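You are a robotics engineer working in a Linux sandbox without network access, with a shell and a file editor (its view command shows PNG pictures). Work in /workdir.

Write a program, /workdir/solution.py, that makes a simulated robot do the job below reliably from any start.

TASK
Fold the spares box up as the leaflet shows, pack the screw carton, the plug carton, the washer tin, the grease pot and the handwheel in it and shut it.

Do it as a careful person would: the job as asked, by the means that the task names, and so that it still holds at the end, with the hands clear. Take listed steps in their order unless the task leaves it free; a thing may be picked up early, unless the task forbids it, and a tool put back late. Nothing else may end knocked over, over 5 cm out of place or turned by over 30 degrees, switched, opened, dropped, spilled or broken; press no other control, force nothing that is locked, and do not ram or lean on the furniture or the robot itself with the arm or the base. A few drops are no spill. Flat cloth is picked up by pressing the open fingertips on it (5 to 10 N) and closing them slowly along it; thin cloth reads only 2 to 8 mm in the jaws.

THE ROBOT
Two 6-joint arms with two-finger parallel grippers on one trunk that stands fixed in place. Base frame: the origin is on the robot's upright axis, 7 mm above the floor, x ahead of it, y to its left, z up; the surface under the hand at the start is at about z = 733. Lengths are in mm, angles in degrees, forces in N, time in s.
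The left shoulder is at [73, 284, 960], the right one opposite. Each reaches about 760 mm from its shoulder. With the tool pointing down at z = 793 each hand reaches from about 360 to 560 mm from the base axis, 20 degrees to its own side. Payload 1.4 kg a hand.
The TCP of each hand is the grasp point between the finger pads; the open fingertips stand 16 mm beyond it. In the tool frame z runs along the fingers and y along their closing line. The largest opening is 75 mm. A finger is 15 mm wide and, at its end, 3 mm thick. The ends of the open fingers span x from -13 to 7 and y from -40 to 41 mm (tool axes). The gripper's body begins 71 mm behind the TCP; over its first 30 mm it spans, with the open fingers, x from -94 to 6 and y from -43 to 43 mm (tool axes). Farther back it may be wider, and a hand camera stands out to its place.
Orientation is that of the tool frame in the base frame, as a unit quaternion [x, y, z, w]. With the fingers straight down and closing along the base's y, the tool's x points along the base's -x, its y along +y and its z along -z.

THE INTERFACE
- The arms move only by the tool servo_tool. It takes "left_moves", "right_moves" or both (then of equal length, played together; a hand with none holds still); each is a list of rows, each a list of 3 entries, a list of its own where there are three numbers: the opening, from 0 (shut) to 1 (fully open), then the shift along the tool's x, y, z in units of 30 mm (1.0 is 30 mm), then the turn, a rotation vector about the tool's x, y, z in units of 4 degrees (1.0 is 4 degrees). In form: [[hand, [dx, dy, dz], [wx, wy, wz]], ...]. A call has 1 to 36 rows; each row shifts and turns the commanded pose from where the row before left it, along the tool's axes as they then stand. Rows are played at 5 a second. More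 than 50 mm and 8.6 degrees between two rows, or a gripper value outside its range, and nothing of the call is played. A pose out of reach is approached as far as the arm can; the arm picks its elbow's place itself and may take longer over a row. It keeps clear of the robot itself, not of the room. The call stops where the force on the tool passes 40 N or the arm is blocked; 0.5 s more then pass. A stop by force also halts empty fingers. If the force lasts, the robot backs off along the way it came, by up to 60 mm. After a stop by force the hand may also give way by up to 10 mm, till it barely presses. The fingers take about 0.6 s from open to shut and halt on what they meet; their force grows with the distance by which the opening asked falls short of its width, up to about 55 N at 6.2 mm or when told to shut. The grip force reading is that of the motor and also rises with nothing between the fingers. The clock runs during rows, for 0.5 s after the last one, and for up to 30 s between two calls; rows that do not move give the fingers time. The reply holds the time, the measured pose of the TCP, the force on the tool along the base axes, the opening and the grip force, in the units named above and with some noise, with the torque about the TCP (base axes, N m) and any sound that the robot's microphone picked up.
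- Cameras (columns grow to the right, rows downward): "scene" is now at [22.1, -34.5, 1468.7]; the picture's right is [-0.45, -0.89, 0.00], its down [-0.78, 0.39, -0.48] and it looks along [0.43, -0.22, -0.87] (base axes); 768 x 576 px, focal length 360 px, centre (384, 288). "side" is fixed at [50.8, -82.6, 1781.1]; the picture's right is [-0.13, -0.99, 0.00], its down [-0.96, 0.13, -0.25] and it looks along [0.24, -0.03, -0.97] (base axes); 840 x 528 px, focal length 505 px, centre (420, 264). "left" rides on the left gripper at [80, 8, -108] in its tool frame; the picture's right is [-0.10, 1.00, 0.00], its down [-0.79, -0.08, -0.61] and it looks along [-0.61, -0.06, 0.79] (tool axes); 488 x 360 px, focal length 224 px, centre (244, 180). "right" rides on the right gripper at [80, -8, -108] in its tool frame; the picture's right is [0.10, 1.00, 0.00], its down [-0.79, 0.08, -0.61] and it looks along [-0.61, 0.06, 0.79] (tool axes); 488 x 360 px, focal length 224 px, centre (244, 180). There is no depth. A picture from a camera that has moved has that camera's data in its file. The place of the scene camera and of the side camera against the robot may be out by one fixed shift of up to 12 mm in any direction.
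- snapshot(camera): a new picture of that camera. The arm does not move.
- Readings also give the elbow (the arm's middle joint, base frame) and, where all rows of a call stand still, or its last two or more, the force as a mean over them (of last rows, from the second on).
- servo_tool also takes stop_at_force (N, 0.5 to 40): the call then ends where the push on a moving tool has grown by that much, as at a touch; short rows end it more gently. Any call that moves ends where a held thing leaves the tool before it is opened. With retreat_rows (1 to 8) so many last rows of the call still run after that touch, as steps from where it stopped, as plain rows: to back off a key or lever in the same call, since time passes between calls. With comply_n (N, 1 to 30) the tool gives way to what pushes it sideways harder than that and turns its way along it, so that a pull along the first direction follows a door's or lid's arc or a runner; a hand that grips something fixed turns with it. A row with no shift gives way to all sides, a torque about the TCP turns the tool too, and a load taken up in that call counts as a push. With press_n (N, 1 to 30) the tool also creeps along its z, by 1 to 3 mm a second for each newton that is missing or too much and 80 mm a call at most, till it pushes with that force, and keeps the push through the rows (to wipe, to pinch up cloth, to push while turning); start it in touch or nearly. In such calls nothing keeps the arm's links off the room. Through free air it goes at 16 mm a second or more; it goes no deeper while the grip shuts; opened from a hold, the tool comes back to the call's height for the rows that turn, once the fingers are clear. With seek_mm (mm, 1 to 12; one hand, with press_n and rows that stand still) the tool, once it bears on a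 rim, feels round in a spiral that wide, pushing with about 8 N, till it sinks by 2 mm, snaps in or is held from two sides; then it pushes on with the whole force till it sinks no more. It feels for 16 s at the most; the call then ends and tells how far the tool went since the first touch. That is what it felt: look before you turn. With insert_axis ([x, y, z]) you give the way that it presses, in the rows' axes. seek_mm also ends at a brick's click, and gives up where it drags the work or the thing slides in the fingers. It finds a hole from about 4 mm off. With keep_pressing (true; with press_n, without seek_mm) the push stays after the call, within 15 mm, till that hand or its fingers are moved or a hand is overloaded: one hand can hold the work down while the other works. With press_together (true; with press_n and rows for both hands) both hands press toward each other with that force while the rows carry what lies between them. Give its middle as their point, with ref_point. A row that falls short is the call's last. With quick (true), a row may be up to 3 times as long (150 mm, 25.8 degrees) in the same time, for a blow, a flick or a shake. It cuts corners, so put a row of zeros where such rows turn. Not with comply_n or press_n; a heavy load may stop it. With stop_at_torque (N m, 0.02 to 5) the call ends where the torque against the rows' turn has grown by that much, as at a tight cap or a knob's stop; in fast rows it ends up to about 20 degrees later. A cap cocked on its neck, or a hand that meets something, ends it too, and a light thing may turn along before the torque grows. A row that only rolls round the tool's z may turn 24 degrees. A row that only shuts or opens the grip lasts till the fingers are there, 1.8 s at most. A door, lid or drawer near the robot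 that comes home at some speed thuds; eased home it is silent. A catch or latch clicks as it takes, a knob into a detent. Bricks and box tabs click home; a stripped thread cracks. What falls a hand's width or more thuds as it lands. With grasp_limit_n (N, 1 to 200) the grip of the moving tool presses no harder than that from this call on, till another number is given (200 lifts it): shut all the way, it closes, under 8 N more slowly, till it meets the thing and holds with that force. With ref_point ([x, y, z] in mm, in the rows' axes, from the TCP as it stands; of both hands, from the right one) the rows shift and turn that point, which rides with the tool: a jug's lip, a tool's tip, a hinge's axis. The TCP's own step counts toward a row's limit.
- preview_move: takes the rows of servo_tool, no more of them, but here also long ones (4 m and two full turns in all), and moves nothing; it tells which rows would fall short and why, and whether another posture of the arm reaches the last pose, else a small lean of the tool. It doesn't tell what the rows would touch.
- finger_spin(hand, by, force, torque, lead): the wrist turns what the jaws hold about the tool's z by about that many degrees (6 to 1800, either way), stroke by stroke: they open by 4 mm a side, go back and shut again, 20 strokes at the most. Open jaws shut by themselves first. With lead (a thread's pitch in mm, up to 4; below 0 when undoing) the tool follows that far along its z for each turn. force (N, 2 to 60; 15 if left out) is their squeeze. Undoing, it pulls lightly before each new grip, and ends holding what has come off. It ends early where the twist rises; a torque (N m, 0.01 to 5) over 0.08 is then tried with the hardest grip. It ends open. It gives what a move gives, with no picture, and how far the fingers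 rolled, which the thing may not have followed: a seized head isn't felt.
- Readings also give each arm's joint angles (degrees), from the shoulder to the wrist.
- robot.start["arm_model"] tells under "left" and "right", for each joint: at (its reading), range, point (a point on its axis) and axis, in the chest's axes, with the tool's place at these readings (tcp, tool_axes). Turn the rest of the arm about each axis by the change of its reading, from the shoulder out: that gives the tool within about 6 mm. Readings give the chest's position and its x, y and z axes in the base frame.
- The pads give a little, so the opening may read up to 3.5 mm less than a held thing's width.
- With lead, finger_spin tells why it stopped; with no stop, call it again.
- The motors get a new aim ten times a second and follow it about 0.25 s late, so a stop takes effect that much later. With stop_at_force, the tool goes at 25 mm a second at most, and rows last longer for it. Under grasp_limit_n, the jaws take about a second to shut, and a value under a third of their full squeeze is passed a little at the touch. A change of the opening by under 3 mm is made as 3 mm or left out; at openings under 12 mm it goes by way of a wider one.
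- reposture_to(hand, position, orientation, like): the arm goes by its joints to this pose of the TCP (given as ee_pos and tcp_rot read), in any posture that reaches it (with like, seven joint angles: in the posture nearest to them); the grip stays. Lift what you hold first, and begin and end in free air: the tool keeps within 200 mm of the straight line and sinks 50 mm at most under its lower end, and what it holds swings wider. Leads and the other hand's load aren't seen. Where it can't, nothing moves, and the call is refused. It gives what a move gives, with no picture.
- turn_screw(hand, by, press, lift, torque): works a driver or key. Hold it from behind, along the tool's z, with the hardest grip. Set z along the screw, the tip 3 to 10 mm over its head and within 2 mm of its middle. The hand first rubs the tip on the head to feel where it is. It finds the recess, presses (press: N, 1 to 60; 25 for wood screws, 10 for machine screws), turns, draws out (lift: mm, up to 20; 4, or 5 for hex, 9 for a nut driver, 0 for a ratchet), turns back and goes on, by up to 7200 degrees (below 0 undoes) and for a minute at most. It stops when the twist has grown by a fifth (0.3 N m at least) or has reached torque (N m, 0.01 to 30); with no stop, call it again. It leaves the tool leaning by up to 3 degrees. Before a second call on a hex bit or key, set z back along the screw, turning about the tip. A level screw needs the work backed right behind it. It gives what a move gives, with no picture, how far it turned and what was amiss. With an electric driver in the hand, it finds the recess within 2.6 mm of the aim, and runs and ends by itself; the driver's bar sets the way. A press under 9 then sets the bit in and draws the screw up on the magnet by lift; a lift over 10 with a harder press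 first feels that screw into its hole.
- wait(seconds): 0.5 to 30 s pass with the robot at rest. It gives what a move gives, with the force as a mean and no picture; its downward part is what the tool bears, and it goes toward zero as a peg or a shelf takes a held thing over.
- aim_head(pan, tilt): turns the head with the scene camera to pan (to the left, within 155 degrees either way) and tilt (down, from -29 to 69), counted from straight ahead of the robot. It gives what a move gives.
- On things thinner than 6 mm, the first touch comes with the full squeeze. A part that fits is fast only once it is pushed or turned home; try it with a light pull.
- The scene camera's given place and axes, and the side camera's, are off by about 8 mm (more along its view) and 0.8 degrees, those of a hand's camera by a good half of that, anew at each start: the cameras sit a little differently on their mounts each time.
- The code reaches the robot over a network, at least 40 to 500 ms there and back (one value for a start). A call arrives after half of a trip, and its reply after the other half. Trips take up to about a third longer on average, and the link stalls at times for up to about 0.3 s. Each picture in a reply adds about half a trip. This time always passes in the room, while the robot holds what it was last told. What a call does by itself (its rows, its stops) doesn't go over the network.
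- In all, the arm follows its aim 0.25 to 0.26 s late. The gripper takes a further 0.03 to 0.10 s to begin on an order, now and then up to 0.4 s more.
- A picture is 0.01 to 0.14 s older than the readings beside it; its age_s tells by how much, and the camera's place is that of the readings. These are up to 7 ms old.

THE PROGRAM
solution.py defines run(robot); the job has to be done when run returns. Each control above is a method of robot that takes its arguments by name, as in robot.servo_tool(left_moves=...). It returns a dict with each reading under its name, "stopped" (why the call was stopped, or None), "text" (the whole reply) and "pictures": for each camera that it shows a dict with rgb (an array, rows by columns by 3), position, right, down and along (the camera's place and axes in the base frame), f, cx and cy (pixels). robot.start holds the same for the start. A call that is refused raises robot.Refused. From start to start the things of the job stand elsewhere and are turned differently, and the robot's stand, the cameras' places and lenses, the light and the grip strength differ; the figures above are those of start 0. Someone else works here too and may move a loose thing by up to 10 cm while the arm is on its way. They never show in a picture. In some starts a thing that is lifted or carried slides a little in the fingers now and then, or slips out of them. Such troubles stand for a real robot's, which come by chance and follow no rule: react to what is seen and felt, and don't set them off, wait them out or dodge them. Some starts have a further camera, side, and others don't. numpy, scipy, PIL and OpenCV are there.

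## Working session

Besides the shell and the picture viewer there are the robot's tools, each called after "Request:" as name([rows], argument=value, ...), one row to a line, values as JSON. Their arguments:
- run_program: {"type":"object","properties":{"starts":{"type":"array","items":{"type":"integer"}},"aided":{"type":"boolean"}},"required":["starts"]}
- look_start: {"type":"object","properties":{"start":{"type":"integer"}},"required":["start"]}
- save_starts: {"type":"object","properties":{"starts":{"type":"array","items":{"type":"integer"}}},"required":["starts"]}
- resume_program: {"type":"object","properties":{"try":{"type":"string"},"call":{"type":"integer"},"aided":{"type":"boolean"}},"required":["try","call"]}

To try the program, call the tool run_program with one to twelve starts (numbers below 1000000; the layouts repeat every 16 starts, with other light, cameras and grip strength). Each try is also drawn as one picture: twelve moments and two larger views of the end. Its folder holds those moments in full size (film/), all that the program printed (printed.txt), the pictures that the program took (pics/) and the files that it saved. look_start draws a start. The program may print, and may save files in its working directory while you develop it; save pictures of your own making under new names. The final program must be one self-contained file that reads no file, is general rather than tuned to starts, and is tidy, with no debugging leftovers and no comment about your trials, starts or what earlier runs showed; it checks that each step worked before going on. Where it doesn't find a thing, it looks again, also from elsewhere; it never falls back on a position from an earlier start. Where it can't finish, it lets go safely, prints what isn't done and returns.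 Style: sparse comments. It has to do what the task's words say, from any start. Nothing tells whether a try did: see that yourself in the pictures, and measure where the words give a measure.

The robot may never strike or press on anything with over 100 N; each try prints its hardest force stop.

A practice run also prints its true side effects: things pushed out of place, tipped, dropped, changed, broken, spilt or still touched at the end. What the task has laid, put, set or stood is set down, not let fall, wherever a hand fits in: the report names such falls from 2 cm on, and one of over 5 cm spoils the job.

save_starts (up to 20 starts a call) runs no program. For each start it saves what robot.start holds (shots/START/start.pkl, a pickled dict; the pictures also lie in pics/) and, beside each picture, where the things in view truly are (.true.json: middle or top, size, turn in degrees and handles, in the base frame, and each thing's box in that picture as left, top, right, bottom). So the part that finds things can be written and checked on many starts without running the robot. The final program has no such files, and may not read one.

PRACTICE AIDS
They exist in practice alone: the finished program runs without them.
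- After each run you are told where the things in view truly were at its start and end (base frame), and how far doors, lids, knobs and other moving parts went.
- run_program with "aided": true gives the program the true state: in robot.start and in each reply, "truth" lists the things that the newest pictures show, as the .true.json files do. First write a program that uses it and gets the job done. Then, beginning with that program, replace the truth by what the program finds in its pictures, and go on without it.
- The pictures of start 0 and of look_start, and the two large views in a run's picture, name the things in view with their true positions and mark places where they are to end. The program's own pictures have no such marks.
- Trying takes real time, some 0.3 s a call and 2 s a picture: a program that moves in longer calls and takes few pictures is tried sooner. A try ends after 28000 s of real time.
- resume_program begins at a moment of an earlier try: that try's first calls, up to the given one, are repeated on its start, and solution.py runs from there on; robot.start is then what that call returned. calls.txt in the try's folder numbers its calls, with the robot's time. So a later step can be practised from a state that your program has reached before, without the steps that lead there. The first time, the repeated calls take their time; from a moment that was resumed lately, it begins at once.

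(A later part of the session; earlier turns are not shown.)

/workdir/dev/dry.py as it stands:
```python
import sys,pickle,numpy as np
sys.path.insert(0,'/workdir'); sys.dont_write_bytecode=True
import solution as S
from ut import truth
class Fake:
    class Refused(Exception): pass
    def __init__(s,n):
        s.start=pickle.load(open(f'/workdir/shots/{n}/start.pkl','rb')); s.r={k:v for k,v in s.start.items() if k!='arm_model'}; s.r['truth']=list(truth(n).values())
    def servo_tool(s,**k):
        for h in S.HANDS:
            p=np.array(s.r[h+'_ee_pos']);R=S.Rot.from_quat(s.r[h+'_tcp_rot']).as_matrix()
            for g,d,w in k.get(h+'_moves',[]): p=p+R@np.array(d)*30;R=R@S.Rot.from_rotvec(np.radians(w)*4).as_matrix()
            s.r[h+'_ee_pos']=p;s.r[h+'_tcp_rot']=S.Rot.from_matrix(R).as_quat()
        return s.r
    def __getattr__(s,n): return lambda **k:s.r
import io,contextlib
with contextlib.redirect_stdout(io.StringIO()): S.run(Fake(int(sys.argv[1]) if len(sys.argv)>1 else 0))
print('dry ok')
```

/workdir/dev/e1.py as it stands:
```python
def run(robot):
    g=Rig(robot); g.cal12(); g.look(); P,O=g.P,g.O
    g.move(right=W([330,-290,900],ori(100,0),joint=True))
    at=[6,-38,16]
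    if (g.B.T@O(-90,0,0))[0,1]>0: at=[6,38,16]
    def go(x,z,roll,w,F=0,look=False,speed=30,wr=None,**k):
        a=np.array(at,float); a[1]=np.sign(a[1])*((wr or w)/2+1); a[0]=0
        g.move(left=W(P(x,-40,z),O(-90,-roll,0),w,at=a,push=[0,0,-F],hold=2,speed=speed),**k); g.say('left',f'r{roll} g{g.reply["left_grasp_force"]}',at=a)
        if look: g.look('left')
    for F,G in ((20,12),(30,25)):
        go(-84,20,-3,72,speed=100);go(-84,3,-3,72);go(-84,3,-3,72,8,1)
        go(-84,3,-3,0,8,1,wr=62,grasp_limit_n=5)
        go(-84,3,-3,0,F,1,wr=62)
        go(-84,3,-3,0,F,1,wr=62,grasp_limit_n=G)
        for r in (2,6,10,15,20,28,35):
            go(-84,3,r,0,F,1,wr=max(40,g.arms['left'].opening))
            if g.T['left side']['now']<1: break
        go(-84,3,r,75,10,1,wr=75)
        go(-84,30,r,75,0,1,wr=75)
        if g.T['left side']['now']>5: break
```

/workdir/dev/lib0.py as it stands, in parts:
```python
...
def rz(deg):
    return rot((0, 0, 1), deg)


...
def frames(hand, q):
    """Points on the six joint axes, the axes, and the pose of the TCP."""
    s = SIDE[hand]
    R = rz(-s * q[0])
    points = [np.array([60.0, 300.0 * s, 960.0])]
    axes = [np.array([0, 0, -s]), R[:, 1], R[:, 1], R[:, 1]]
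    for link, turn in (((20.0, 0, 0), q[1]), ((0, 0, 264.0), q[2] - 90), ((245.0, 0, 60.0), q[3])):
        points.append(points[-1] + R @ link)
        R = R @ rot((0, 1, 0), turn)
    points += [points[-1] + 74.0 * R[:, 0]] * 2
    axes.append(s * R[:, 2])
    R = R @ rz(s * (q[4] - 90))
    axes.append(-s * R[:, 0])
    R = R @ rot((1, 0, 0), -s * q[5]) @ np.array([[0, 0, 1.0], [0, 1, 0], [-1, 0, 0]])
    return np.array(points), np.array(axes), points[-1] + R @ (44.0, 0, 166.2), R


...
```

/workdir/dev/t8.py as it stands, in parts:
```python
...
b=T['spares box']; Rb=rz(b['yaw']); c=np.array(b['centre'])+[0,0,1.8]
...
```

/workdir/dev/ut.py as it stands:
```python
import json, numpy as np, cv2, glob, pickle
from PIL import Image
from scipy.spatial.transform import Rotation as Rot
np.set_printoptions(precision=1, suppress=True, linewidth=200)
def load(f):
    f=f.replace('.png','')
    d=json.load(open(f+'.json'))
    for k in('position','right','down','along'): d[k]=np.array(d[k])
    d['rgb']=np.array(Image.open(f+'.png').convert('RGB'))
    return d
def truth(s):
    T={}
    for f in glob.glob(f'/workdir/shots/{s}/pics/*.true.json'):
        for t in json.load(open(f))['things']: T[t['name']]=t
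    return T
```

Request:
run_program(starts=[12], aided=true)

```text
start 12: the program crashed; ended at 8 s after 4 calls; force stops 0; side effects: none; picture: runs/012_start12/film.png
truly, at the start (base frame, mm): spares box middle [340.0, 34.0, 742.0], turned 44.0 degrees; screw carton middle [490.0, -228.0, 752.0], turned -105.0 degrees; spares box inside top [339.0, 35.0, 744.0], turned 44.0 degrees; plug carton middle [673.0, -34.0, 752.0], turned -43.0 degrees; washer tin middle [559.0, -162.0, 751.0], turned 178.0 degrees; grease pot middle [594.0, -225.0, 753.0], turned -139.0 degrees; handwheel middle [603.0, 69.0, 753.0], turned 52.0 degrees; spares box back wall middle [259.0, 117.0, 742.0], turned to -0.0 degrees (shut 90.0, open 0.0); spares box left front ear middle [332.0, -138.0, 742.0], turned to -0.0 degrees (shut 90.0, open 0.0); spares box right side middle [430.0, 122.0, 742.0], turned to 0.0 degrees (shut 90.0, open 0.0); spares box right back ear middle [349.0, 205.0, 742.0], turned to 0.0 degrees (shut 90.0, open 0.0); leaflet middle [459.0, 287.0, 888.0], turned -51.0 degrees; spares box left side middle [250.0, -54.0, 742.0], turned to 0.0 degrees (shut 90.0, open 0.0); spares box left back ear middle [169.0, 29.0, 742.0], turned to 0.0 degrees (shut 90.0, open 0.0); spares box front wall middle [421.0, -49.0, 742.0], turned to -0.0 degrees (shut 90.0, open 0.0); spares box lid middle [181.0, 196.0, 742.0], turned to 0.0 degrees (shut 90.0, open 0.0)
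truly, at the end (base frame, mm): spares box middle [340.0, 34.0, 742.0], turned 44.0 degrees; screw carton middle [490.0, -228.0, 752.0], turned -105.0 degrees; spares box inside top [339.0, 35.0, 744.0], turned 44.0 degrees; plug carton middle [673.0, -34.0, 752.0], turned -43.0 degrees; washer tin middle [559.0, -162.0, 751.0], turned 178.0 degrees; grease pot middle [594.0, -225.0, 753.0], turned -139.0 degrees; handwheel middle [603.0, 69.0, 753.0], turned 52.0 degrees; spares box left side middle [250.0, -54.0, 742.0], turned to 0.0 degrees (shut 90.0, open 0.0); spares box left front ear middle [332.0, -138.0, 742.0], turned to -0.0 degrees (shut 90.0, open 0.0); spares box front wall middle [421.0, -49.0, 742.0], turned to -0.0 degrees (shut 90.0, open 0.0); spares box left back ear middle [169.0, 29.0, 742.0], turned to 0.0 degrees (shut 90.0, open 0.0); spares box wall top middle [441.0, -69.0, 742.0], turned to -0.0 degrees (shut 90.0, open 0.0); spares box inner wall middle [460.0, -89.0, 742.0], turned to 0.0 degrees (shut 90.0, open 0.0); spares box back wall middle [259.0, 117.0, 742.0], turned to -0.0 degrees (shut 90.0, open 0.0); spares box right side middle [430.0, 122.0, 742.0], turned to 0.0 degrees (shut 90.0, open 0.0); spares box right front ear middle [512.0, 38.0, 742.0], turned to -0.0 degrees (shut 90.0, open 0.0)
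truly, parts that move: spares box back wall turns from 90 (shut) to 0 (open) degrees: -0 at the start, -0 to -0 on the way, -0 at the end; spares box left front ear turns from 90 (shut) to 0 (open) degrees: -0 at the start, -0 to -0 on the way, -0 at the end; spares box right side turns from 90 (shut) to 0 (open) degrees: 0 at the start, 0 to 0 on the way, 0 at the end; spares box right back ear turns from 90 (shut) to 0 (open) degrees: 0 at the start, 0 to 0 on the way, 0 at the end; spares box left side turns from 90 (shut) to 0 (open) degrees: 0 at the start, 0 to 0 on the way, 0 at the end; spares box left back ear turns from 90 (shut) to 0 (open) degrees: 0 at the start, 0 to 0 on the way, 0 at the end; spares box front wall turns from 90 (shut) to 0 (open) degrees: -0 at the start, -0 to -0 on the way, -0 at the end; spares box lid turns from 90 (shut) to 0 (open) degrees: 0 at the start, 0 to 0 on the way, 0 at the end
LOOK  ([340.0, 34.0, 742.0], 44.0, 0) {}
   gaps [ 59.3 119.5   8.8 164. ]
   ! None {'left hand out of reach, approached as far as the arm can': 'row 13 (row 13: the arm would meet the other arm; short by 17.0 mm and 4.0 degrees)'}
Traceback (most recent call last):
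  File "solution.py", line 278, in run
    go(-84,20,-3,72,speed=100);go(-84,3,-3,72);go(-84,3,-3,72,8,1)
    ~~^^^^^^^^^^^^^^^^^^^^^^^^
  File "solution.py", line 275, in go
    g.move(left=W(P(x,-40,z),O(-90,-roll,0),w,at=a,push=[0,0,-F],hold=2,speed=speed),**k); g.say('left',f'r{roll} g{g.reply["left_grasp_force"]}',at=a)
    ~~~~~~^^^^^^^^^^^^^^^^^^^^^^^^^^^^^^^^^^^^^^^^^^^^^^^^^^^^^^^^^^^^^^^^^^^^^^^^^^^^^^^
  File "solution.py", line 231, in move
    if 'stop_at_force' not in options: raise RuntimeError('stopped')
                                       ^^^^^^^^^^^^^^^^^^^^^^^^^^^^^
RuntimeError: stopped
```

```bash
cd /workdir/dev; sed -i 's/W(\[330,-290,900\],ori(100,0)/W([300,-380,950],ori(0,0)/' e1.py; cat lib0.py rig0.py e1.py > ../solution.py; python3 dry.py 12 2>&1 | uniq | tail -12
```

```text
dry ok
```

Request:
run_program(starts=[12], aided=true)

```text
start 12: the program ran to its end; ended at 34 s after 31 calls; force stops 0; side effects: none; picture: runs/013_start12/film.png
truly, at the start (base frame, mm): spares box middle [340.0, 34.0, 742.0], turned 44.0 degrees; screw carton middle [490.0, -228.0, 752.0], turned -105.0 degrees; spares box inside top [339.0, 35.0, 744.0], turned 44.0 degrees; plug carton middle [673.0, -34.0, 752.0], turned -43.0 degrees; washer tin middle [559.0, -162.0, 751.0], turned 178.0 degrees; grease pot middle [594.0, -225.0, 753.0], turned -139.0 degrees; handwheel middle [603.0, 69.0, 753.0], turned 52.0 degrees; spares box back wall middle [259.0, 117.0, 742.0], turned to -0.0 degrees (shut 90.0, open 0.0); spares box left front ear middle [332.0, -138.0, 742.0], turned to -0.0 degrees (shut 90.0, open 0.0); spares box right side middle [430.0, 122.0, 742.0], turned to 0.0 degrees (shut 90.0, open 0.0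); spares box right back ear middle [349.0, 205.0, 742.0], turned to 0.0 degrees (shut 90.0, open 0.0); leaflet middle [459.0, 287.0, 888.0], turned -51.0 degrees; spares box left side middle [250.0, -54.0, 742.0], turned to 0.0 degrees (shut 90.0, open 0.0); spares box left back ear middle [169.0, 29.0, 742.0], turned to 0.0 degrees (shut 90.0, open 0.0); spares box front wall middle [421.0, -49.0, 742.0], turned to -0.0 degrees (shut 90.0, open 0.0); spares box lid middle [181.0, 196.0, 742.0], turned to 0.0 degrees (shut 90.0, open 0.0)
truly, at the end (base frame, mm): spares box middle [340.0, 35.0, 742.0], turned 44.0 degrees; screw carton middle [490.0, -228.0, 752.0], turned -105.0 degrees; spares box inside top [339.0, 37.0, 744.0], turned 44.0 degrees; plug carton middle [673.0, -34.0, 752.0], turned -43.0 degrees; washer tin middle [559.0, -162.0, 751.0], turned 178.0 degrees; grease pot middle [594.0, -225.0, 753.0], turned -139.0 degrees; handwheel middle [603.0, 69.0, 753.0], turned 52.0 degrees; spares box left side middle [251.0, -52.0, 750.0], turned to 17.3 degrees (shut 90.0, open 0.0); spares box left front ear middle [333.0, -136.0, 750.0], turned to 0.0 degrees (shut 90.0, open 0.0); spares box front wall middle [422.0, -48.0, 742.0], turned to 0.0 degrees (shut 90.0, open 0.0); spares box left back ear middle [170.0, 31.0, 750.0], turned to 0.0 degrees (shut 90.0, open 0.0); spares box wall top middle [441.0, -68.0, 742.0], turned to -0.0 degrees (shut 90.0, open 0.0); spares box inner wall middle [460.0, -87.0, 742.0], turned to -0.0 degrees (shut 90.0, open 0.0); spares box back wall middle [259.0, 119.0, 742.0], turned to -0.0 degrees (shut 90.0, open 0.0); spares box right side middle [430.0, 124.0, 742.0], turned to 0.0 degrees (shut 90.0, open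 0.0); spares box right front ear middle [513.0, 40.0, 742.0], turned to 0.0 degrees (shut 90.0, open 0.0)
truly, parts that move: spares box back wall turns from 90 (shut) to 0 (open) degrees: -0 at the start, -0 to -0 on the way, -0 at the end; spares box left front ear turns from 90 (shut) to 0 (open) degrees: -0 at the start, -0 to -0 on the way, 0 at the end; spares box right side turns from 90 (shut) to 0 (open) degrees: 0 at the start, 0 to 0 on the way, 0 at the end; spares box right back ear turns from 90 (shut) to 0 (open) degrees: 0 at the start, 0 to 0 on the way, 0 at the end; spares box left side turns from 90 (shut) to 0 (open) degrees: 0 at the start, 0 to 42.1 on the way, 17.3 at the end; spares box left back ear turns from 90 (shut) to 0 (open) degrees: 0 at the start, 0 to 0 on the way, 0 at the end; spares box front wall turns from 90 (shut) to 0 (open) degrees: -0 at the start, -0 to -0 on the way, 0 at the end; spares box lid turns from 90 (shut) to 0 (open) degrees: 0 at the start, 0 to 0 on the way, 0 at the end
LOOK  ([340.0, 34.0, 742.0], 44.0, 0) {}
6.6 r-3 g0.1 left at [-83.  -38.8  20.9] aim [-84. -40.  20.] F [0.7 4.3 0.1] dq [-0.3 -1.   0.9 -0.4 -0.4  0.2] w 72.0
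8.4 r-3 g0.0 left at [-83.5 -40.5   6.3] aim [-84. -40.   3.] F [0.7 0.9 4.2] dq [-0.3 -1.5  0.2  0.1 -0.5  0.1] w 72.0
10.1 r-3 g0.1 left at [-85.  -40.5   5.1] aim [-84. -40.   3.] F [2.6 2.8 9.6] dq [-0.3 -3.5 -1.4  2.9  0.7 -0.2] w 71.7
LOOK  ([340.0, 34.0, 742.0], 44.0, 0) {}
11.8 r-3 g5.8 left at [-87.7 -41.5   3.7] aim [-84. -40.   3.] F [-0.9 -2.6  8.9] dq [ 0.3 -2.8 -1.2  2.2 -0.   0.1] w 58.2
LOOK  ([339.0, 32.0, 742.0], 44.0, 0) {}
14.1 r-3 g5.9 left at [-89.2 -39.    2.6] aim [-84. -40.   3.] F [ 1.5  2.  20.6] dq [-0.  -7.1 -1.5  5.3  1.7 -0.7] w 58.2
LOOK  ([339.0, 32.0, 742.0], 44.0, 0) {}
16.3 r-3 g11.6 left at [-89.3 -39.    2.6] aim [-84. -40.   3.] F [ 0.6  2.5 20.9] dq [-0.  -6.7 -2.2  5.9  1.7 -0.6] w 57.4
LOOK  ([339.0, 32.0, 742.0], 44.0, 0) {}
18.0 r2 g11.0 left at [-89.1 -39.4   2.7] aim [-84. -40.   3.] F [-2.1 -2.4 19.5] dq [ 0.7 -5.8 -2.5  5.1  1.7  0.7] w 57.1
LOOK  ([339.0, 32.0, 742.0], 44.0, 0) {'ls': 5}
19.7 r6 g9.3 left at [-88.9 -39.6   2.7] aim [-84. -40.   3.] F [-2.  -1.3 20.3] dq [ 0.9 -5.5 -2.9  5.1  0.9  1.3] w 57.1
LOOK  ([339.0, 32.0, 742.0], 44.0, 0) {'ls': 9}
21.4 r10 g8.0 left at [-88.5 -39.8   2.6] aim [-84. -40.   3.] F [-2.2 -2.3 19.6] dq [ 0.8 -5.5 -2.9  4.8 -0.5  1.6] w 56.8
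LOOK  ([339.0, 32.0, 742.0], 44.0, 0) {'ls': 14}
23.6 r15 g10.8 left at [-87.8 -39.9   2.6] aim [-84. -40.   3.] F [-1.9 -1.8 18.9] dq [ 0.9 -5.4 -3.1  4.8 -1.7  2.2] w 56.3
LOOK  ([339.0, 32.0, 742.0], 44.0, 0) {'ls': 20}
25.3 r20 g7.9 left at [-87.1 -40.1   2.3] aim [-84. -40.   3.] F [-2.  -0.4 18.2] dq [ 0.9 -5.5 -3.1  4.8 -3.2  2.5] w 56.0
LOOK  ([339.0, 32.0, 742.0], 44.0, 0) {'ls': 26}
27.2 r28 g8.1 left at [-87.2 -39.9   1.7] aim [-84. -40.   3.] F [-1.9  0.8 19.9] dq [ 0.7 -6.7 -2.4  4.3 -6.3  3. ] w 54.3
LOOK  ([339.0, 32.0, 742.0], 44.0, 0) {'ls': 36}
29.4 r35 g6.0 left at [-90.1 -40.5   0.7] aim [-84. -40.   3.] F [-3.1  1.8 19.5] dq [ 0.8 -5.9 -2.8  5.4 -9.3  3.4] w 49.8
LOOK  ([340.0, 33.0, 742.0], 44.0, 0) {'ls': 17}
31.4 r35 g0.1 left at [-95.4 -41.    2.7] aim [-84. -40.   3.] F [-0.5 -3.7  7.9] dq [-0.1 -1.7 -1.7  1.8 -7.1  0.9] w 74.2
LOOK  ([340.0, 33.0, 742.0], 44.0, 0) {'ls': 17}
33.9 r35 g0.1 left at [-88.9 -39.3  28.7] aim [-84. -40.  30.] F [ 0.  -1.2 -1.1] dq [ 0.1  0.6  1.1 -1.2 -0.2 -0.1] w 74.8
LOOK  ([340.0, 35.0, 742.0], 44.0, 0) {'ls': 17}
```

```bash
cd /workdir/dev; python3 - <<'E'
from ut import *
from lib0 import rz
import collections
A=collections.defaultdict(list)
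for s in range(16):
    T=truth(s); b=T['spares box']; c=np.array(b['centre']); B=rz(b['yaw'])
    for k,t in T.items():
        if 'pivot' in t: A[k].append(np.r_[B.T@(np.array(t['pivot'])-c),B.T@(np.array(t['centre'])-c),B.T@t['axis']])
for k,v in sorted(A.items()): print(k[11:],len(v),np.mean(v,0))
print([t for s in (1,12) for k,t in truth(s).items() if k=='leaflet'])
E
cat t8.py | head -60
```

```text
back wall 16 [ -0.1  91.5   0.   -0.  116.1   0.    1.   -0.    0. ]
front wall 16 [  -0.   -91.8    0.    -0.1 -116.4    0.    -1.     0.     0. ]
inner wall 9 [  -0.2 -147.5    0.    -0.1 -171.5    0.    -1.     0.     0. ]
left back ear 10 [-126.7   88.2    0.  -125.9  116.     0.     1.    -0.     0. ]
left front ear 15 [-126.8  -88.4    0.  -126.1 -117.6    0.    -1.    -0.     0. ]
left lid wing 1 [ -96.1  227.8    0.  -115.4  230.5    0.     0.     1.     0. ]
left side 16 [-101.6   -0.2    0.  -126.2   -0.2    0.     0.     1.     0. ]
lid 3 [ -0.4 140.3   0.   -1.  227.2   0.    1.    0.    0. ]
right back ear 11 [126.6  87.9   0.  125.8 115.4   0.    1.   -0.    0. ]
right front ear 8 [ 126.9  -87.8    0.   126.1 -117.3    0.    -1.    -0.     0. ]
right side 16 [101.4  -0.    0.  126.   -0.    0.   -0.   -1.    0. ]
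wall top 14 [  -0.  -140.8    0.     0.  -144.3    0.    -1.     0.     0. ]
[{'name': 'leaflet', 'centre': [451.0, 390.0, 881.0], 'size': [420.0, 121.0, 295.0], 'yaw': -50.0, 'tilt': 0, 'foot_top_z': [734.0, 1029.0], 'box': [280, 61, 488, 333]}, {'name': 'leaflet', 'centre': [459.0, 287.0, 888.0], 'size': [420.0, 121.0, 295.0], 'yaw': -51.0, 'tilt': 0, 'foot_top_z': [741.0, 1035.0], 'box': [240, 63, 488, 360]}]
exec(open('t4.py').read().split('for s,D in')[0])
s=0;D=out[0]
T,log=pickle.load(open(f'../runs/004_start{s}/cal.pkl','rb'))
b=T['spares box']; Rb=rz(b['yaw']); c=np.array(b['centre'])+[0,0,1.8]
MOUNT={'left':([79.67,8.08,-108.09],[-0.4974,-0.5472,1.6015]),'right':([80.65,-8.3,-107.3],[-0.5342,-0.4841,1.4144])}
FM={'left':[-1.5,1.3,.8],'right':[-6.6,1.8,4.5]}
for h in HANDS:
    E=[d for d in D if d['h']==h and d['n']>70 and np.linalg.norm(d['C']-d['p']['position'])<45]
    for d in E:
        fit(d['p'],Rb.T@(d['C']-c),Rb.T@d['R'],M,(3,)); d['m']=fit.last
    def cam(x,d):
        p,R=fk(h,d['q']+x[:6]); p=p+x[6:9]
        Rc=R@Rot.from_rotvec(np.radians(x[9:12])).as_matrix()@Rot.from_rotvec(MOUNT[h][1]).as_matrix(); C=p+R@(np.add(MOUNT[h][0],FM[h]))
        B=rz(-4.4); return B.T@(C-c),B.T@Rc
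    o=least_squares(lambda x:np.r_[np.concatenate([((proj(d['p'],*cam(x,d),d['m'][0])-d['m'][1])*d['m'][2]).sum(1) for d in E]),x/4],np.zeros(12),loss='soft_l1',f_scale=.5)
    print(h,o.x.round(2).tolist(),np.median(abs(o.fun)))
    for s in(0,12):
      L=np.array([(d['q']-d['q1'])*np.sign(d['q1']-d['q0']) for d in out[s] if d['h']==h]);B=np.array([(d['q']-d['q1']) for d in out[s] if d['h']==h])
      print(np.median(L,0).round(2).tolist(),L.std(0).round(2).tolist(),B.mean(0).round(2).tolist())
```

```bash
mkdir -p /workdir/src && cd /workdir/src && cat > a_kin.py <<'E'
"""Folds the spares box, packs the five spares in it and shuts it. Lengths in mm, angles in degrees."""
from itertools import product

import cv2
import numpy as np
from scipy.ndimage import map_coordinates
from scipy.optimize import least_squares
from scipy.sparse.csgraph import dijkstra
from scipy.spatial.transform import Rotation as Rot


class Failed(Exception):
    """A step could not be done."""


# ---------------------------------------------------------------- kinematics

HANDS = ("left", "right")
SIDE = {"left": 1.0, "right": -1.0}
OTHER = {"left": "right", "right": "left"}
X, Y, Z = np.eye(3)
DOWN = np.diag([-1.0, 1.0, -1.0])
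TIP = 16.0 * Z
OPEN = 75.0
Q_LOW = np.array([-148.0, -88, 20, -88, 2, -118])
Q_HIGH = np.array([173.0, 118, 175, 88, 178, 118])


def unit(v):
    return v / np.maximum(np.linalg.norm(v, axis=-1, keepdims=True), 1e-9)


def rot(axis, deg):
    return Rot.from_rotvec(np.multiply.outer(np.radians(deg), axis)).as_matrix()


def heading(deg):
    return np.array([np.cos(np.radians(deg)), np.sin(np.radians(deg)), 0.0])


def bearing(v):
    return np.degrees(np.arctan2(v[1], v[0]))


def wrap(deg, period=360.0):
    return (deg + period / 2) % period - period / 2


def leaning(yaw, toward=0.0, lean=0.0):
    """The tool down and turned by yaw, its fingers then swung toward a bearing."""
    return rot(heading(toward - 90), lean) @ rot(Z, yaw) @ DOWN


def ik(hand, p, R):
    """Joint angles for poses of the TCP; the elbow's is out of range where the arm is too short."""
    s = SIDE[hand]
    w = p - 166.2 * R[..., 2] - 44.0 * R[..., 0] - (60.0, 300.0 * s, 960.0)
    pan = np.arctan2(w[..., 1], w[..., 0])
    L = rot(Z, -np.degrees(pan)) @ R
    swing = np.arcsin(np.clip(L[..., 1, 2], -1, 1))
    dip = np.pi / 2 - np.arctan2(L[..., 0, 2], -L[..., 2, 2])
    roll = np.arctan2(L[..., 1, 0], L[..., 1, 1])
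    r = np.hypot(w[..., 0], w[..., 1]) - 20.0 - 74.0 * np.cos(dip)
    h = w[..., 2] + 74.0 * np.sin(dip)
    upper, fore, kink = 264.0, np.hypot(245.0, 60.0), np.arctan2(60.0, 245.0)
    stretch = (r * r + h * h - upper ** 2 - fore ** 2) / (2 * upper * fore)
    bend = np.arccos(np.clip(stretch, -1, 1))
    q2 = np.arctan2(r, h) - np.arctan2(fore * np.sin(bend), upper + fore * np.cos(bend))
    q3 = bend + kink - np.maximum(stretch - 1, 0)
    return np.degrees(np.stack([-s * pan, q2, q3, dip - q2 - q3 + np.pi / 2, np.pi / 2 + s * swing, -s * roll], -1))


def frames(hand, q):
    """Points on the six joint axes, the axes, and the pose of the TCP."""
    s = SIDE[hand]
    R = rot(Z, -s * q[..., 0])
    points = [0 * R[..., 0] + (60.0, 300.0 * s, 960.0)]
    axes = [-s * R[..., 2]] + [R[..., 1]] * 3
    for link, turn in (((20.0, 0, 0), q[..., 1]), ((0, 0, 264.0), q[..., 2] - 90), ((245.0, 0, 60.0), q[..., 3])):
        points.append(points[-1] + R @ link)
        R = R @ rot(Y, turn)
    points += [points[-1] + 74.0 * R[..., 0]] * 2
    axes.append(s * R[..., 2])
    R = R @ rot(Z, s * (q[..., 4] - 90))
    axes.append(-s * R[..., 0])
    R = R @ rot(X, -s * q[..., 5]) @ np.array([[0, 0, 1.0], [0, 1, 0], [-1, 0, 0]])
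    return np.stack(points, -2), np.stack(axes, -2), points[-1] + R @ (44.0, 0, 166.2), R


# Balls (x, y, z, radius) in the tool frame that cover a finger, and the gripper with its camera.
FINGER_BALLS = np.array([(1, 1.5, 11, 5), (0, 3, 0, 6), (-11, 3, 0, 6), (-2, 5, -16, 8), (-20, 5, -16, 8),
                         (-4, 8, -34, 10), (-30, 8, -34, 10), (-7, 12, -55, 15), (-35, 12, -55, 15),
                         (-60, 12, -58, 14), (-82, 12, -62, 14)], float)
BODY_BALLS = np.array([(x, y, -84, 18) for x in (-8, -44, -80) for y in (-32, 0, 32)]
                      + [(-44, 0, -115, 34), (-44, 0, -150, 34), (10, 8, -116, 12), (45, 8, -116, 12), (88, 8, -118, 21)], float)
PADS = 14


def arm_balls(hand, q, width):
    """Centres and radii of the balls that cover an arm in each posture; the first PADS are the fingers' ends."""
    points, axes, p, R = frames(hand, q)
    fingers = np.repeat(FINGER_BALLS, 2, 0)
    sign = np.resize([1.0, -1.0], len(fingers))
    fingers[:, 1] *= sign
    tool = np.vstack([fingers, BODY_BALLS * (1, SIDE[hand], 1, 1)])
    spread = np.r_[sign, np.zeros(len(BODY_BALLS))] * np.reshape(width, (-1, 1)) / 2
    centres = [p[:, None] + (tool[:, :3] + spread[..., None] * Y) @ R.transpose(0, 2, 1)]
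    links = [(points[:, 4] + SIDE[hand] * axes[:, 4] * d, 36) for d in (25, 62)]
    links += [(points[:, 3] + axes[:, 3] * d, 36) for d in (-12, 12)]
    links += [(points[:, 3] + (points[:, 2] - points[:, 3]) * t, 34 + 12 * t) for t in np.linspace(0.15, 1, 7)]
    links += [(points[:, 2] + (points[:, 1] - points[:, 2]) * t, 42) for t in (0.15, 0.3, 0.45, 0.6)]
    centres += [c[:, None] for c, _ in links]
    return np.concatenate(centres, 1), np.r_[tool[:, 3], [r for _, r in links]]


def block(origin, axes, low, high):
    low, high = np.minimum(low, high), np.maximum(low, high)
    return origin + axes @ (low + high) / 2, axes, (high - low) / 2


def block_gaps(centres, radii, blocks):
    gaps = np.full(centres.shape[:-1], 999.0)
    for middle, axes, half in blocks:
        d = np.abs((centres - middle) @ axes) - half
        out = np.maximum(d, 0)
        deep = np.maximum(np.maximum(d[..., 0], d[..., 1]), d[..., 2])
        gaps = np.minimum(gaps, np.sqrt(np.einsum("...i,...i", out, out)) + np.minimum(deep, 0))
    return gaps - radii


def ball_gaps(a, b, radii):
    """The gap between two arms for each pair of their postures."""
    u, v = a.reshape(-1, 3), b.reshape(-1, 3)
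    d = np.sqrt(np.maximum((u * u).sum(1)[:, None] + (v * v).sum(1) - 2 * u @ v.T, 0))
    return ((d.reshape(len(a), len(radii), len(b), -1) - radii).min(3) - radii[:, None]).min(1)


TRUNK = [block(0 * Z, np.eye(3), (-65, -405, 860), (162, 405, 895)), block(0 * Z, np.eye(3), (-70, -45, 0), (45, 45, 1500))]

E
cat > b_box.py <<'E'

# ---------------------------------------------------------------- the box

CARD = 3.0


def blank_panels():
    """For each panel: its parent, a point of its crease, the way out from the parent and its outline when flat."""
    def band(x0, y0, x1, y1):
        return [(-x0, y0), (x0, y0), (x1, y1), (-x1, y1)]

    panels = {
        "base": (None, (0, 0), 0, band(101.5, -91.5, 101.5, 91.5)),
        "front wall": ("base", (0, -91.5), -90, band(101.5, -91.5, 101.5, -140.8)),
        "wall top": ("front wall", (0, -140.8), -90, band(97, -140.8, 97, -147.4)),
        "inner wall": ("wall top", (0, -147.4), -90, band(97, -147.4, 97, -192)),
        "back wall": ("base", (0, 91.5), 90, band(101.5, 91.5, 101.5, 140.5)),
        "lid": ("back wall", (0, 140.5), 90, band(96.5, 140.5, 96.5, 315.5)),
        "lid flap": ("lid", (0, 315.5), 90, band(92, 315.5, 80, 357.5)),
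    }
    for name, s in (("left", -1), ("right", 1)):
        def mirrored(points, t=1):
            return [(s * x, t * y) for x, y in points]

        panels[name + " side"] = ("base", (101.5 * s, 0), 90 - 90 * s, mirrored([(101.5, -88), (150.5, -88), (150.5, 88), (101.5, 88)]))
        panels[name + " lid wing"] = ("lid", (96.5 * s, 228), 90 - 90 * s, mirrored(
            [(96.5, 146), (111, 155), (123, 167), (132, 180.5), (138, 194), (138, 295.5), (96.5, 309.5)]))
        for end, t in (("front", -1), ("back", 1)):
            panels[f"{name} {end} ear"] = (name + " side", (126.5 * s, 88 * t), 90 * t, mirrored(
                [(104, 88), (148.6, 88), (148.6, 127), (139, 146), (104, 146)], t))
    return {name: (parent, np.array([*at, CARD / 2]), way, np.c_[outline, np.full(len(outline), CARD / 2)])
            for name, (parent, at, way, outline) in panels.items()}


PANELS = blank_panels()


class Box:
    """The place of the box and the angles of its creases. Its x points to the right side, its y to the back."""

    def __init__(self, centre, yaw, angles=None):
        self.centre, self.yaw, self.axes = np.array(centre, float), yaw, rot(Z, yaw)
        self.angles = dict(angles or dict.fromkeys(PANELS, 0.0))

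    def moved(self, centre, yaw):
        return Box(centre, yaw, self.angles)

    def folded(self, angles):
        return Box(self.centre, self.yaw, {**self.angles, **angles})

    def at(self, x, y, z):
        return self.centre + self.axes @ (x, y, z)

    def pose(self, name):
        """Shift and turn that take a panel from the flat drawing to where it is."""
        parent, pivot, way, _ = PANELS[name]
        if parent is None:
            return self.centre, self.axes
        o, M = self.pose(parent)
        turn = rot(heading(way - 90), self.angles[name])
        return o + M @ (pivot - turn @ pivot), M @ turn

    def crease(self, name):
        """A crease's middle and axes: x out of the parent panel, y along the crease, z to the inside of the box."""
        parent, pivot, way, _ = PANELS[name]
        o, M = self.pose(parent)
        return o + M @ pivot, M @ rot(Z, way)

    def outline(self, name):
        o, M = self.pose(name)
        return o + PANELS[name][3] @ M.T

    def blocks(self, without=()):
        return [block(*self.pose(name), flat.min(0) - Z * CARD / 2, flat.max(0) + Z * CARD / 2)
                for name, (_, _, _, flat) in PANELS.items() if name not in without]

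E
cat > c_rig.py <<'E'

# ---------------------------------------------------------------- moving the arms

LAG = np.array([0.28, 0.68, 0.5, 0.45, 0.45, 0.43])
STIFFNESS = np.array([80, 80, 80, 10, 10, 10]) * 1e3
HOME = np.array([-5.0, -10.0, 118.0, 72.0, 90.0, 0.0])


class Step:
    """A waypoint: the tool's point `at` comes to p, turned as R, and pushes there with the force `push`."""

    def __init__(self, p, R, width, at=TIP, push=0 * Z, speed=60.0, hold=0):
        self.p, self.R, self.width, self.at, self.push, self.speed, self.hold = p, R, width, at, push, speed, hold

    def but(self, **changes):
        return Step(**{**vars(self), **changes})


class Arm:
    """One arm: its readings, what it has been told, and how its true pose differs from the one that is read."""

    def __init__(self, name, reply):
        self.name = name
        self.offsets, self.shift = np.zeros(6), np.zeros(3)
        self.read(reply)
        self.width = self.opening
        self.rebase()

    def read(self, reply):
        self.q = ik(self.name, np.array(reply[self.name + "_ee_pos"]), Rot.from_quat(reply[self.name + "_tcp_rot"]).as_matrix())
        self.opening = reply[self.name + "_opening"]
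        self.force = np.array(reply.get(self.name + "_mean force", reply[self.name + "_ft_force"]))

    def rebase(self):
        self.aim, self.told = self.q, self.q
        self.push, self.lead = np.zeros(3), np.zeros(6)

    def pose(self, q=None, at=0 * Z):
        p, R = frames(self.name, (self.q if q is None else q) + self.offsets)[2:]
        return p + self.shift + R @ at, R

    def joints(self, p, R):
        return ik(self.name, p - self.shift, R) - self.offsets

    def strain(self, q, at, push):
        """How far the soft joints must be told beyond q to push with this force."""
        points, axes, p, R = frames(self.name, q + self.offsets)
        levers = np.cross(axes, (p + np.einsum("...ij,...j", R, at))[..., None, :] - points)
        return np.degrees(np.einsum("...ij,...j", levers, push) / STIFFNESS)

    def rows(self, steps):
        """The steps as (aim, told, opening) for each fifth of a second."""
        rows = []
        for step in steps:
            p0, R0 = self.pose(self.aim, step.at)
            turn = Rot.from_matrix(R0.T @ step.R).as_rotvec(degrees=True)
            goal = self.joints(step.p - step.R @ step.at, step.R)
            n = 1 + int(max(np.linalg.norm(step.p - p0) * 5 / step.speed, np.linalg.norm(turn) / 5,
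                            np.abs(goal - self.aim).max() / 5, np.linalg.norm(step.push - self.push) / 4))
            t = np.arange(1, n + 1) / n
            R = R0 @ rot(turn, t)
            aims = self.joints(p0 + np.outer(t, step.p - p0) - R @ step.at, R)
            strains = self.strain(aims, step.at, self.push + np.outer(t, step.push - self.push))
            self.push, self.width = step.push, step.width
            rows += self.follow(aims, strains)
            rows += rows[-1:] * step.hold
        return rows

    def follow(self, aims, strains):
        rows = []
        for aim, strain in zip(aims, strains):
            self.lead = np.clip(self.lead + 2.0 * (aim - self.aim), -LAG, LAG)
            self.aim = aim
            rows.append((np.clip(aim + self.lead + strain, Q_LOW, Q_HIGH), self.width))
        return rows


class Rig:
    """Both arms and what stands round them."""

    def __init__(self, robot):
        self.robot = robot
        self.arms = {hand: Arm(hand, robot.start) for hand in HANDS}
        self.box, self.bench, self.walls, self.spares = None, [], [], {}
        self.heard = ""

    def play(self, hand, rows, **options):
        arm = self.arms[hand]
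        moves = []
        for told, width in rows:
            for parts in range(1, 40):
                p, R = frames(hand, np.linspace(arm.told, told, parts + 1))[2:]
                shifts = np.einsum("nji,nj->ni", R[:-1], np.diff(p, axis=0)) / 30
                turns = Rot.from_matrix(R[:-1].transpose(0, 2, 1) @ R[1:]).as_rotvec(degrees=True) / 4
                if np.linalg.norm(shifts, axis=1).max() < 1.5 and np.linalg.norm(turns, axis=1).max() < 2.1:
                    break
            moves += [[min(width / OPEN, 1.0), s.tolist(), t.tolist()] for s, t in zip(shifts, turns)]
            arm.told = told
        for k in range(0, len(moves), 36):
            reply = self.robot.servo_tool(**{hand + "_moves": moves[k:k + 36]}, **options)
            self.heard += reply["text"]
            for each in self.arms.values():
                each.read(reply)
            if reply["stopped"] or "out of reach" in reply["text"]:
                arm.rebase()
                raise Failed(f"the {hand} arm was stopped ({reply['stopped'] or 'out of reach'})")

    def move(self, hand, steps, grip=None):
        self.play(hand, self.arms[hand].rows(steps), **({"grasp_limit_n": grip} if grip else {}))

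    def room(self, hand, aims, told, widths, touching=(), box=None):
        """The room that is left in each posture beyond what is needed, and the balls of the postures that are told.

        The fingers' ends may touch the things that are named."""
        arm, box = self.arms[hand], box or self.box
        true, radii = arm_balls(hand, aims + arm.offsets, widths)
        true += arm.shift
        balls = arm_balls(hand, told, widths)[0]
        room = 4 * (np.minimum(np.minimum(aims, told) - Q_LOW, Q_HIGH - np.maximum(aims, told)).min(1) - 2)
        every = self.bench + (box.blocks() if box else []) + [spare.block() for spare in self.spares.values()]
        others = (self.bench * ("bench" not in touching) + (box.blocks(touching) if box else [])
                  + [spare.block() for name, spare in self.spares.items() if name not in touching])
        for centres, part, blocks, needed, weight in (
                (balls, slice(None), TRUNK, 22, 1), (true, slice(None), self.walls, 12, 1),
                (true, slice(PADS, -11), every, 5, 1.5), (true, slice(PADS), others, 1, 3)):
            live = room > -25
            gaps = block_gaps(centres[live, part], radii[part], blocks)
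            room[live] = np.minimum(room[live], weight * (gaps.min(1) - needed))
        return room, balls

    def apart(self, hand, balls):
        """The room to spare between postures of one arm and the other arm as it stands."""
        other = self.arms[OTHER[hand]]
        centres, radii = arm_balls(other.name, np.array([other.told, other.q]), other.width)
        return ball_gaps(balls, centres, radii).min(1) - 18

    def rate(self, options, touching=(), box=None, alone=True):
        """Sorts options (hand, steps, cost), the best first, as (merit, room, hand, steps, balls)."""
        rated = []
        for hand, arm in self.arms.items():
            own = [option for option in options if option[0] == hand]
            if not own:
                continue
            p, R, width, at, push = (np.array([getattr(step, key) for _, steps, _ in own for step in steps])
                                     for key in ("p", "R", "width", "at", "push"))
            aims = arm.joints(p - np.einsum("nij,nj->ni", R, at), R)
            room, balls = self.room(hand, aims, aims + arm.strain(aims, at, push), width, touching, box)
            end = 0
            for _, steps, cost in own:
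                part = slice(end, end + len(steps))
                end = part.stop
                least = room[part].min()
                if least > -8 and not alone:
                    least = min(least, self.apart(hand, balls[part]).min())
                if least > -8 and np.abs(np.diff(aims[part], axis=0)).max(initial=0) < 100:
                    rated.append((merit(least) - cost, least, hand, steps, balls[part]))
        return sorted(rated, key=lambda entry: -entry[0])

    def choose(self, options, touching=(), box=None, alone=True):
        rated = self.rate(options, touching, box, alone)
        if not rated:
            raise Failed("no hand can get there")
        return rated[0][2:4]

    def pair(self, works, holds):
        """The best of the rated options for two hands that are to work together."""
        best, top = None, -np.inf
        radii = arm_balls("left", HOME[None], 0)[1]
        for work in works[:400]:
            for hold in [entry for entry in holds if entry[2] != work[2]][:120]:
                if work[0] + hold[0] + merit(99) <= top:
                    break
                gap = ball_gaps(work[4], hold[4][1:], radii).min() - 18
                if gap > -4 and work[0] + hold[0] + merit(gap) > top:
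                    best, top = (work[2:4], hold[2:4]), work[0] + hold[0] + merit(gap)
        if best is None:
            raise Failed("the two hands cannot get there together")
        return best

    def route(self, hand, goal, width):
        """Joint angles along a free way to the goal, or None."""
        arm = self.arms[hand]

        def room(aims):
            left, balls = self.room(hand, aims, aims, max(width, arm.opening))
            return np.minimum(left - 8, self.apart(hand, balls))

        def line(a, b):
            far = np.linalg.norm(arm.pose(a)[0] - arm.pose(b)[0])
            return np.linspace(a, b, 2 + int(max(np.abs(b - a).max() / 3.5, far / 14)))[1:]

        ends = np.array([arm.aim, goal])
        p, R = arm.pose(ends)
        rng = np.random.default_rng(0)
        nodes = [ends, HOME[None]] + [arm.joints(p + Z * up, R) for up in (30, 70, 130)]
        nodes += [arm.joints(p + rng.normal((0, 0, 60), 50), R) for _ in range(15)]
        nodes += [rng.dirichlet((1, 1, 0.5), 60) @ np.vstack([ends, HOME]) + rng.normal(0, 14, (60, 6))]
        nodes = np.vstack(nodes)
        free = room(nodes)
        keep = np.r_[True, True, free[2:] > 0]
        nodes, slack = nodes[keep], np.minimum(free[keep] - 2, 0)
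        cost = np.linalg.norm((nodes[:, None] - nodes) * (1, 1, 1, 0.6, 0.6, 0.3), axis=2) + 8
        checked = set()
        for _ in range(250):
            before = dijkstra(cost, indices=1, return_predecessors=True)[1]
            if before[0] < 0:
                break
            way = [0]
            while way[-1] != 1:
                way.append(before[way[-1]])
            for a, b in zip(way, way[1:]):
                aims = line(nodes[a], nodes[b])
                k = np.arange(1, len(aims) + 1)
                if (a, b) not in checked and (room(aims) < np.minimum(np.minimum(slack[a] + k, slack[b] + len(k) - k), 0)).any():
                    cost[a, b] = cost[b, a] = 0
                    break
                checked.add((a, b))
            else:
                return np.vstack([line(nodes[a], nodes[b])[::-2][::-1] for a, b in zip(way, way[1:])])
        return None

    def go(self, hand, goal, width):
        aims = self.route(hand, goal, width)
        if aims is None:
            raise Failed(f"there is no free way for the {hand} arm")
        self.arms[hand].width = width
        self.play(hand, self.arms[hand].follow(aims, 0 * aims))

    def travel(self, hand, step):
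        self.go(hand, self.arms[hand].joints(step.p - step.R @ step.at, step.R), step.width)

    def park(self, hand):
        if np.abs(self.arms[hand].aim - HOME).max() > 2:
            self.go(hand, HOME, self.arms[hand].width)


def merit(room):
    return -25 * np.exp(-room / 14)

E
python3 - <<'E'
exec(open('a_kin.py').read()+open('b_box.py').read()+open('c_rig.py').read())
np.set_printoptions(precision=1,suppress=True)
for h in HANDS:
    f=frames(h,HOME);print(f[2],f[3],ik(h,f[2],f[3]), f[0])
print(ik('left',np.array([235,320,1000.]),DOWN))
E
```

```text
[241.  315.8 961.1] [[-1.  -0.1  0. ]
 [-0.1  1.  -0. ]
 [ 0.   0.  -1. ]] [ -5. -10. 118.  72.  90.   0.] [[  60.   300.   960. ]
 [  79.9  301.7  960. ]
 [  34.3  297.7 1220. ]
 [ 284.8  319.7 1201.3]
 [ 284.8  319.7 1127.3]
 [ 284.8  319.7 1127.3]]
[ 241.  -315.8  961.1] [[-1.   0.1  0. ]
 [ 0.1  1.   0. ]
 [ 0.   0.  -1. ]] [ -5. -10. 118.  72.  90.   0.] [[  60.  -300.   960. ]
 [  79.9 -301.7  960. ]
 [  34.3 -297.7 1220. ]
 [ 284.8 -319.7 1201.3]
 [ 284.8 -319.7 1127.3]
 [ 284.8 -319.7 1127.3]]
[ -5.2 -11.2 110.2  81.1  90.   -5.2]
```

```bash
cd /workdir/src && cat > x_practice.py <<'E'

np.set_printoptions(precision=1, suppress=True, linewidth=200)
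CAL = {0: ((733., -1, 570, 30, 195, 620), [0.18, 0.16, -0.25, 0.14, 0.34, 1.56, 2.35, 5.85, -2.16], [-0.1, 0.4, 0.72, 0.77, -1.66, 1.11, 13.06, -1.78, 0.94]),
       12: ((741., 39, 477, 66, 120, 640), [-0.36, 0.0, 1.82, -6.13, 1.29, 6.36, -16.67, 1.7, 6.29], [0.03, 0.6, -0.47, -2.75, 0.09, -1.07, -11.93, 2.02, 1.82])}


def practice(robot, n):
    if 't' not in robot.start: robot.start = robot.wait(seconds=0.5)
    rig = Rig(robot)
    (z, yaw, foot, u, edge, end), *cal = CAL[n]
    for arm, c in zip(rig.arms.values(), cal):
        arm.offsets, arm.shift = np.array(c[:6]), np.array(c[6:])
    B = rot(Z, yaw)
    rig.z = z
    rig.bench = [block(Z * z, B, (edge, -end, -40), (foot + 121, 700, 0))]
    rig.walls = [block(Z * z, B, (foot + 121, -2000, -40), (2000, 2000, 2000)), block(Z * z, B, (-500, -end, -40), (2000, -2000, 2000)),
                 block(Z * z + B @ (foot, -u, 0), B @ rot(Y, 22.2), (0, -210, 0), (50, 210, 319))]
    look(rig)
    return rig


def look(rig, *cams, tag=''):
    seen = {}
    for c in cams or ('scene', 'side'):
        for t in rig.robot.snapshot(camera=c).get('truth', []): seen[t['name'].replace('spares box ', '')] = t
    b = seen.get('spares box')
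    if b: rig.box = Box([*b['centre'][:2], rig.z], b['yaw'], rig.box and rig.box.angles)
    for k, t in seen.items():
        if 'now' in t: rig.box.angles[k] = t['now']
    print('LOOK', tag, (b['centre'], b['yaw'], b['tilt']) if b else '', ' '.join(''.join(w[0] for w in k.split()) + f"={t['now']:.0f}" for k, t in sorted(seen.items()) if 'now' in t and abs(t['now']) > .5))


def say(rig, hand, step, tag=''):
    a = rig.arms[hand]; b = rig.box; p, R = a.pose(at=step.at)
    print(tag, hand[0], 'at', b.axes.T @ (p - b.centre), 'err', b.axes.T @ (p - step.p), Rot.from_matrix(R @ step.R.T).as_rotvec(degrees=True) @ b.axes, 'F', b.axes.T @ a.force, 'w', a.opening, end=' ')

E
cat > x1.py <<'E'

def turn_up(rig, name, span, alongs, over):
    o, A = rig.box.crease(name)
    inset = 68.0 - span

    def step(way, roll, gap, width, force=0.0, up=0.0, **more):
        along, flip, pitch = way
        R = A @ rot(Y, -roll) @ rot(X, pitch) @ leaning(90 * flip)
        at = TIP - Y * np.sign(R[:, 1] @ A[:, 0]) * gap / 2 - X * 5 * np.clip(10 * R[2, 0], -1, 1)
        return Step(o + A @ (-inset, along, CARD / 2) - R[:, 2] * up, R, width, at, -force * Z, **more)

    ways = list(product(alongs, (1, -1), range(-30, 31, 10)))
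    options = [(hand, [step(way, -2, OPEN, OPEN, up=30), step(way, -2, OPEN, OPEN, 20), step(way, 38, 60, 60, 18), step(way, over, 10, 10, 12)],
                abs(way[2]) / 6 + abs(way[0]) / 30) for hand in HANDS for way in ways]
    hand, steps = rig.choose(options, ("bench", *PANELS))
    way = ways[[option[1] for option in options].index(steps) % len(ways)]
    print(name, hand, way)
    arm = rig.arms[hand]
    rig.park(OTHER[hand])
    rig.travel(hand, steps[0])
    def go(steps, tag='', **k):
        rig.move(hand, steps, **k); say(rig, hand, steps[-1], tag); look(rig, hand)
    go([step(way, -2, OPEN, OPEN, speed=30), step(way, -2, OPEN, OPEN, 20, hold=1)], 'press')
    for roll in (26, 38):
        go([step(way, -2, 66, 0, 20, hold=4)], 'shut', grip=12)
        go([step(way, roll, arm.opening - 3, 0, 20, hold=1)], 'roll')
        go([step(way, roll, OPEN, OPEN, 14, hold=1), step(way, -1, OPEN, OPEN, 14)], 'open')
    go([step(way, -1, 60, 0, 20, hold=4)], 'shut')
    go([step(way, 32, arm.opening - 3, arm.opening - 6, 20, hold=1)], 'roll')
    for w in (40, 25, 10, 0):
        go([step(way, 32, g, g, 18) for g in np.linspace(arm.width, w, 5)[1:]], 'close')
    go([step(way, over, arm.opening, 0, 10, hold=2)], 'over')
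    go([step(way, over, 30, 30, 5, hold=2), step(way, 5, 30, 30), step(way, 5, 30, 30, up=70)], 'off')


def run(robot):
    rig = practice(robot, 0)
    turn_up(rig, "left side", 49, (-40, 0, 40), 24)
    turn_up(rig, "right side", 49, (-40, 0, 40), 24)
    for h in HANDS: rig.park(h)
    look(rig)
E
cat > ../dev/dry.py <<'E'
import sys,pickle,numpy as np,time
sys.path.insert(0,'/workdir'); sys.dont_write_bytecode=True
import solution as S
from ut import truth
class Fake:
    class Refused(Exception): pass
    def __init__(s,n):
        s.start=pickle.load(open(f'/workdir/shots/{n}/start.pkl','rb')); s.r={k:v for k,v in s.start.items() if k!='arm_model'}; s.r['truth']=[t for t in truth(n).values() if 'now' not in t]
    def servo_tool(s,**k):
        for h in S.HANDS:
            p=np.array(s.r[h+'_ee_pos']);R=S.Rot.from_quat(s.r[h+'_tcp_rot']).as_matrix()
            for g,d,w in k.get(h+'_moves',[]): p=p+R@np.array(d)*30;R=R@S.Rot.from_rotvec(np.radians(w)*4).as_matrix()
            s.r[h+'_ee_pos']=p;s.r[h+'_tcp_rot']=S.Rot.from_matrix(R).as_quat()
        return s.r
    def __getattr__(s,n): return lambda **k:s.r
S.say=lambda *a,**k:None
S.print=lambda *a,**k: a[0]=='LOOK' or print(*a,**k)
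t=time.time()
S.run(Fake(int(sys.argv[1]) if len(sys.argv)>1 else 0))
print('dry ok',round(time.time()-t))
E
cat > mk.sh <<'E'
cd /workdir/src; cat a_kin.py b_box.py c_rig.py "$@" > ../solution.py
E
sh mk.sh x_practice.py x1.py; cd ../dev; python3 dry.py 0 2>&1 | tail
```

```text
left side right (0, -1, 10)
right side right (-40, 1, 0)
dry ok 0
```

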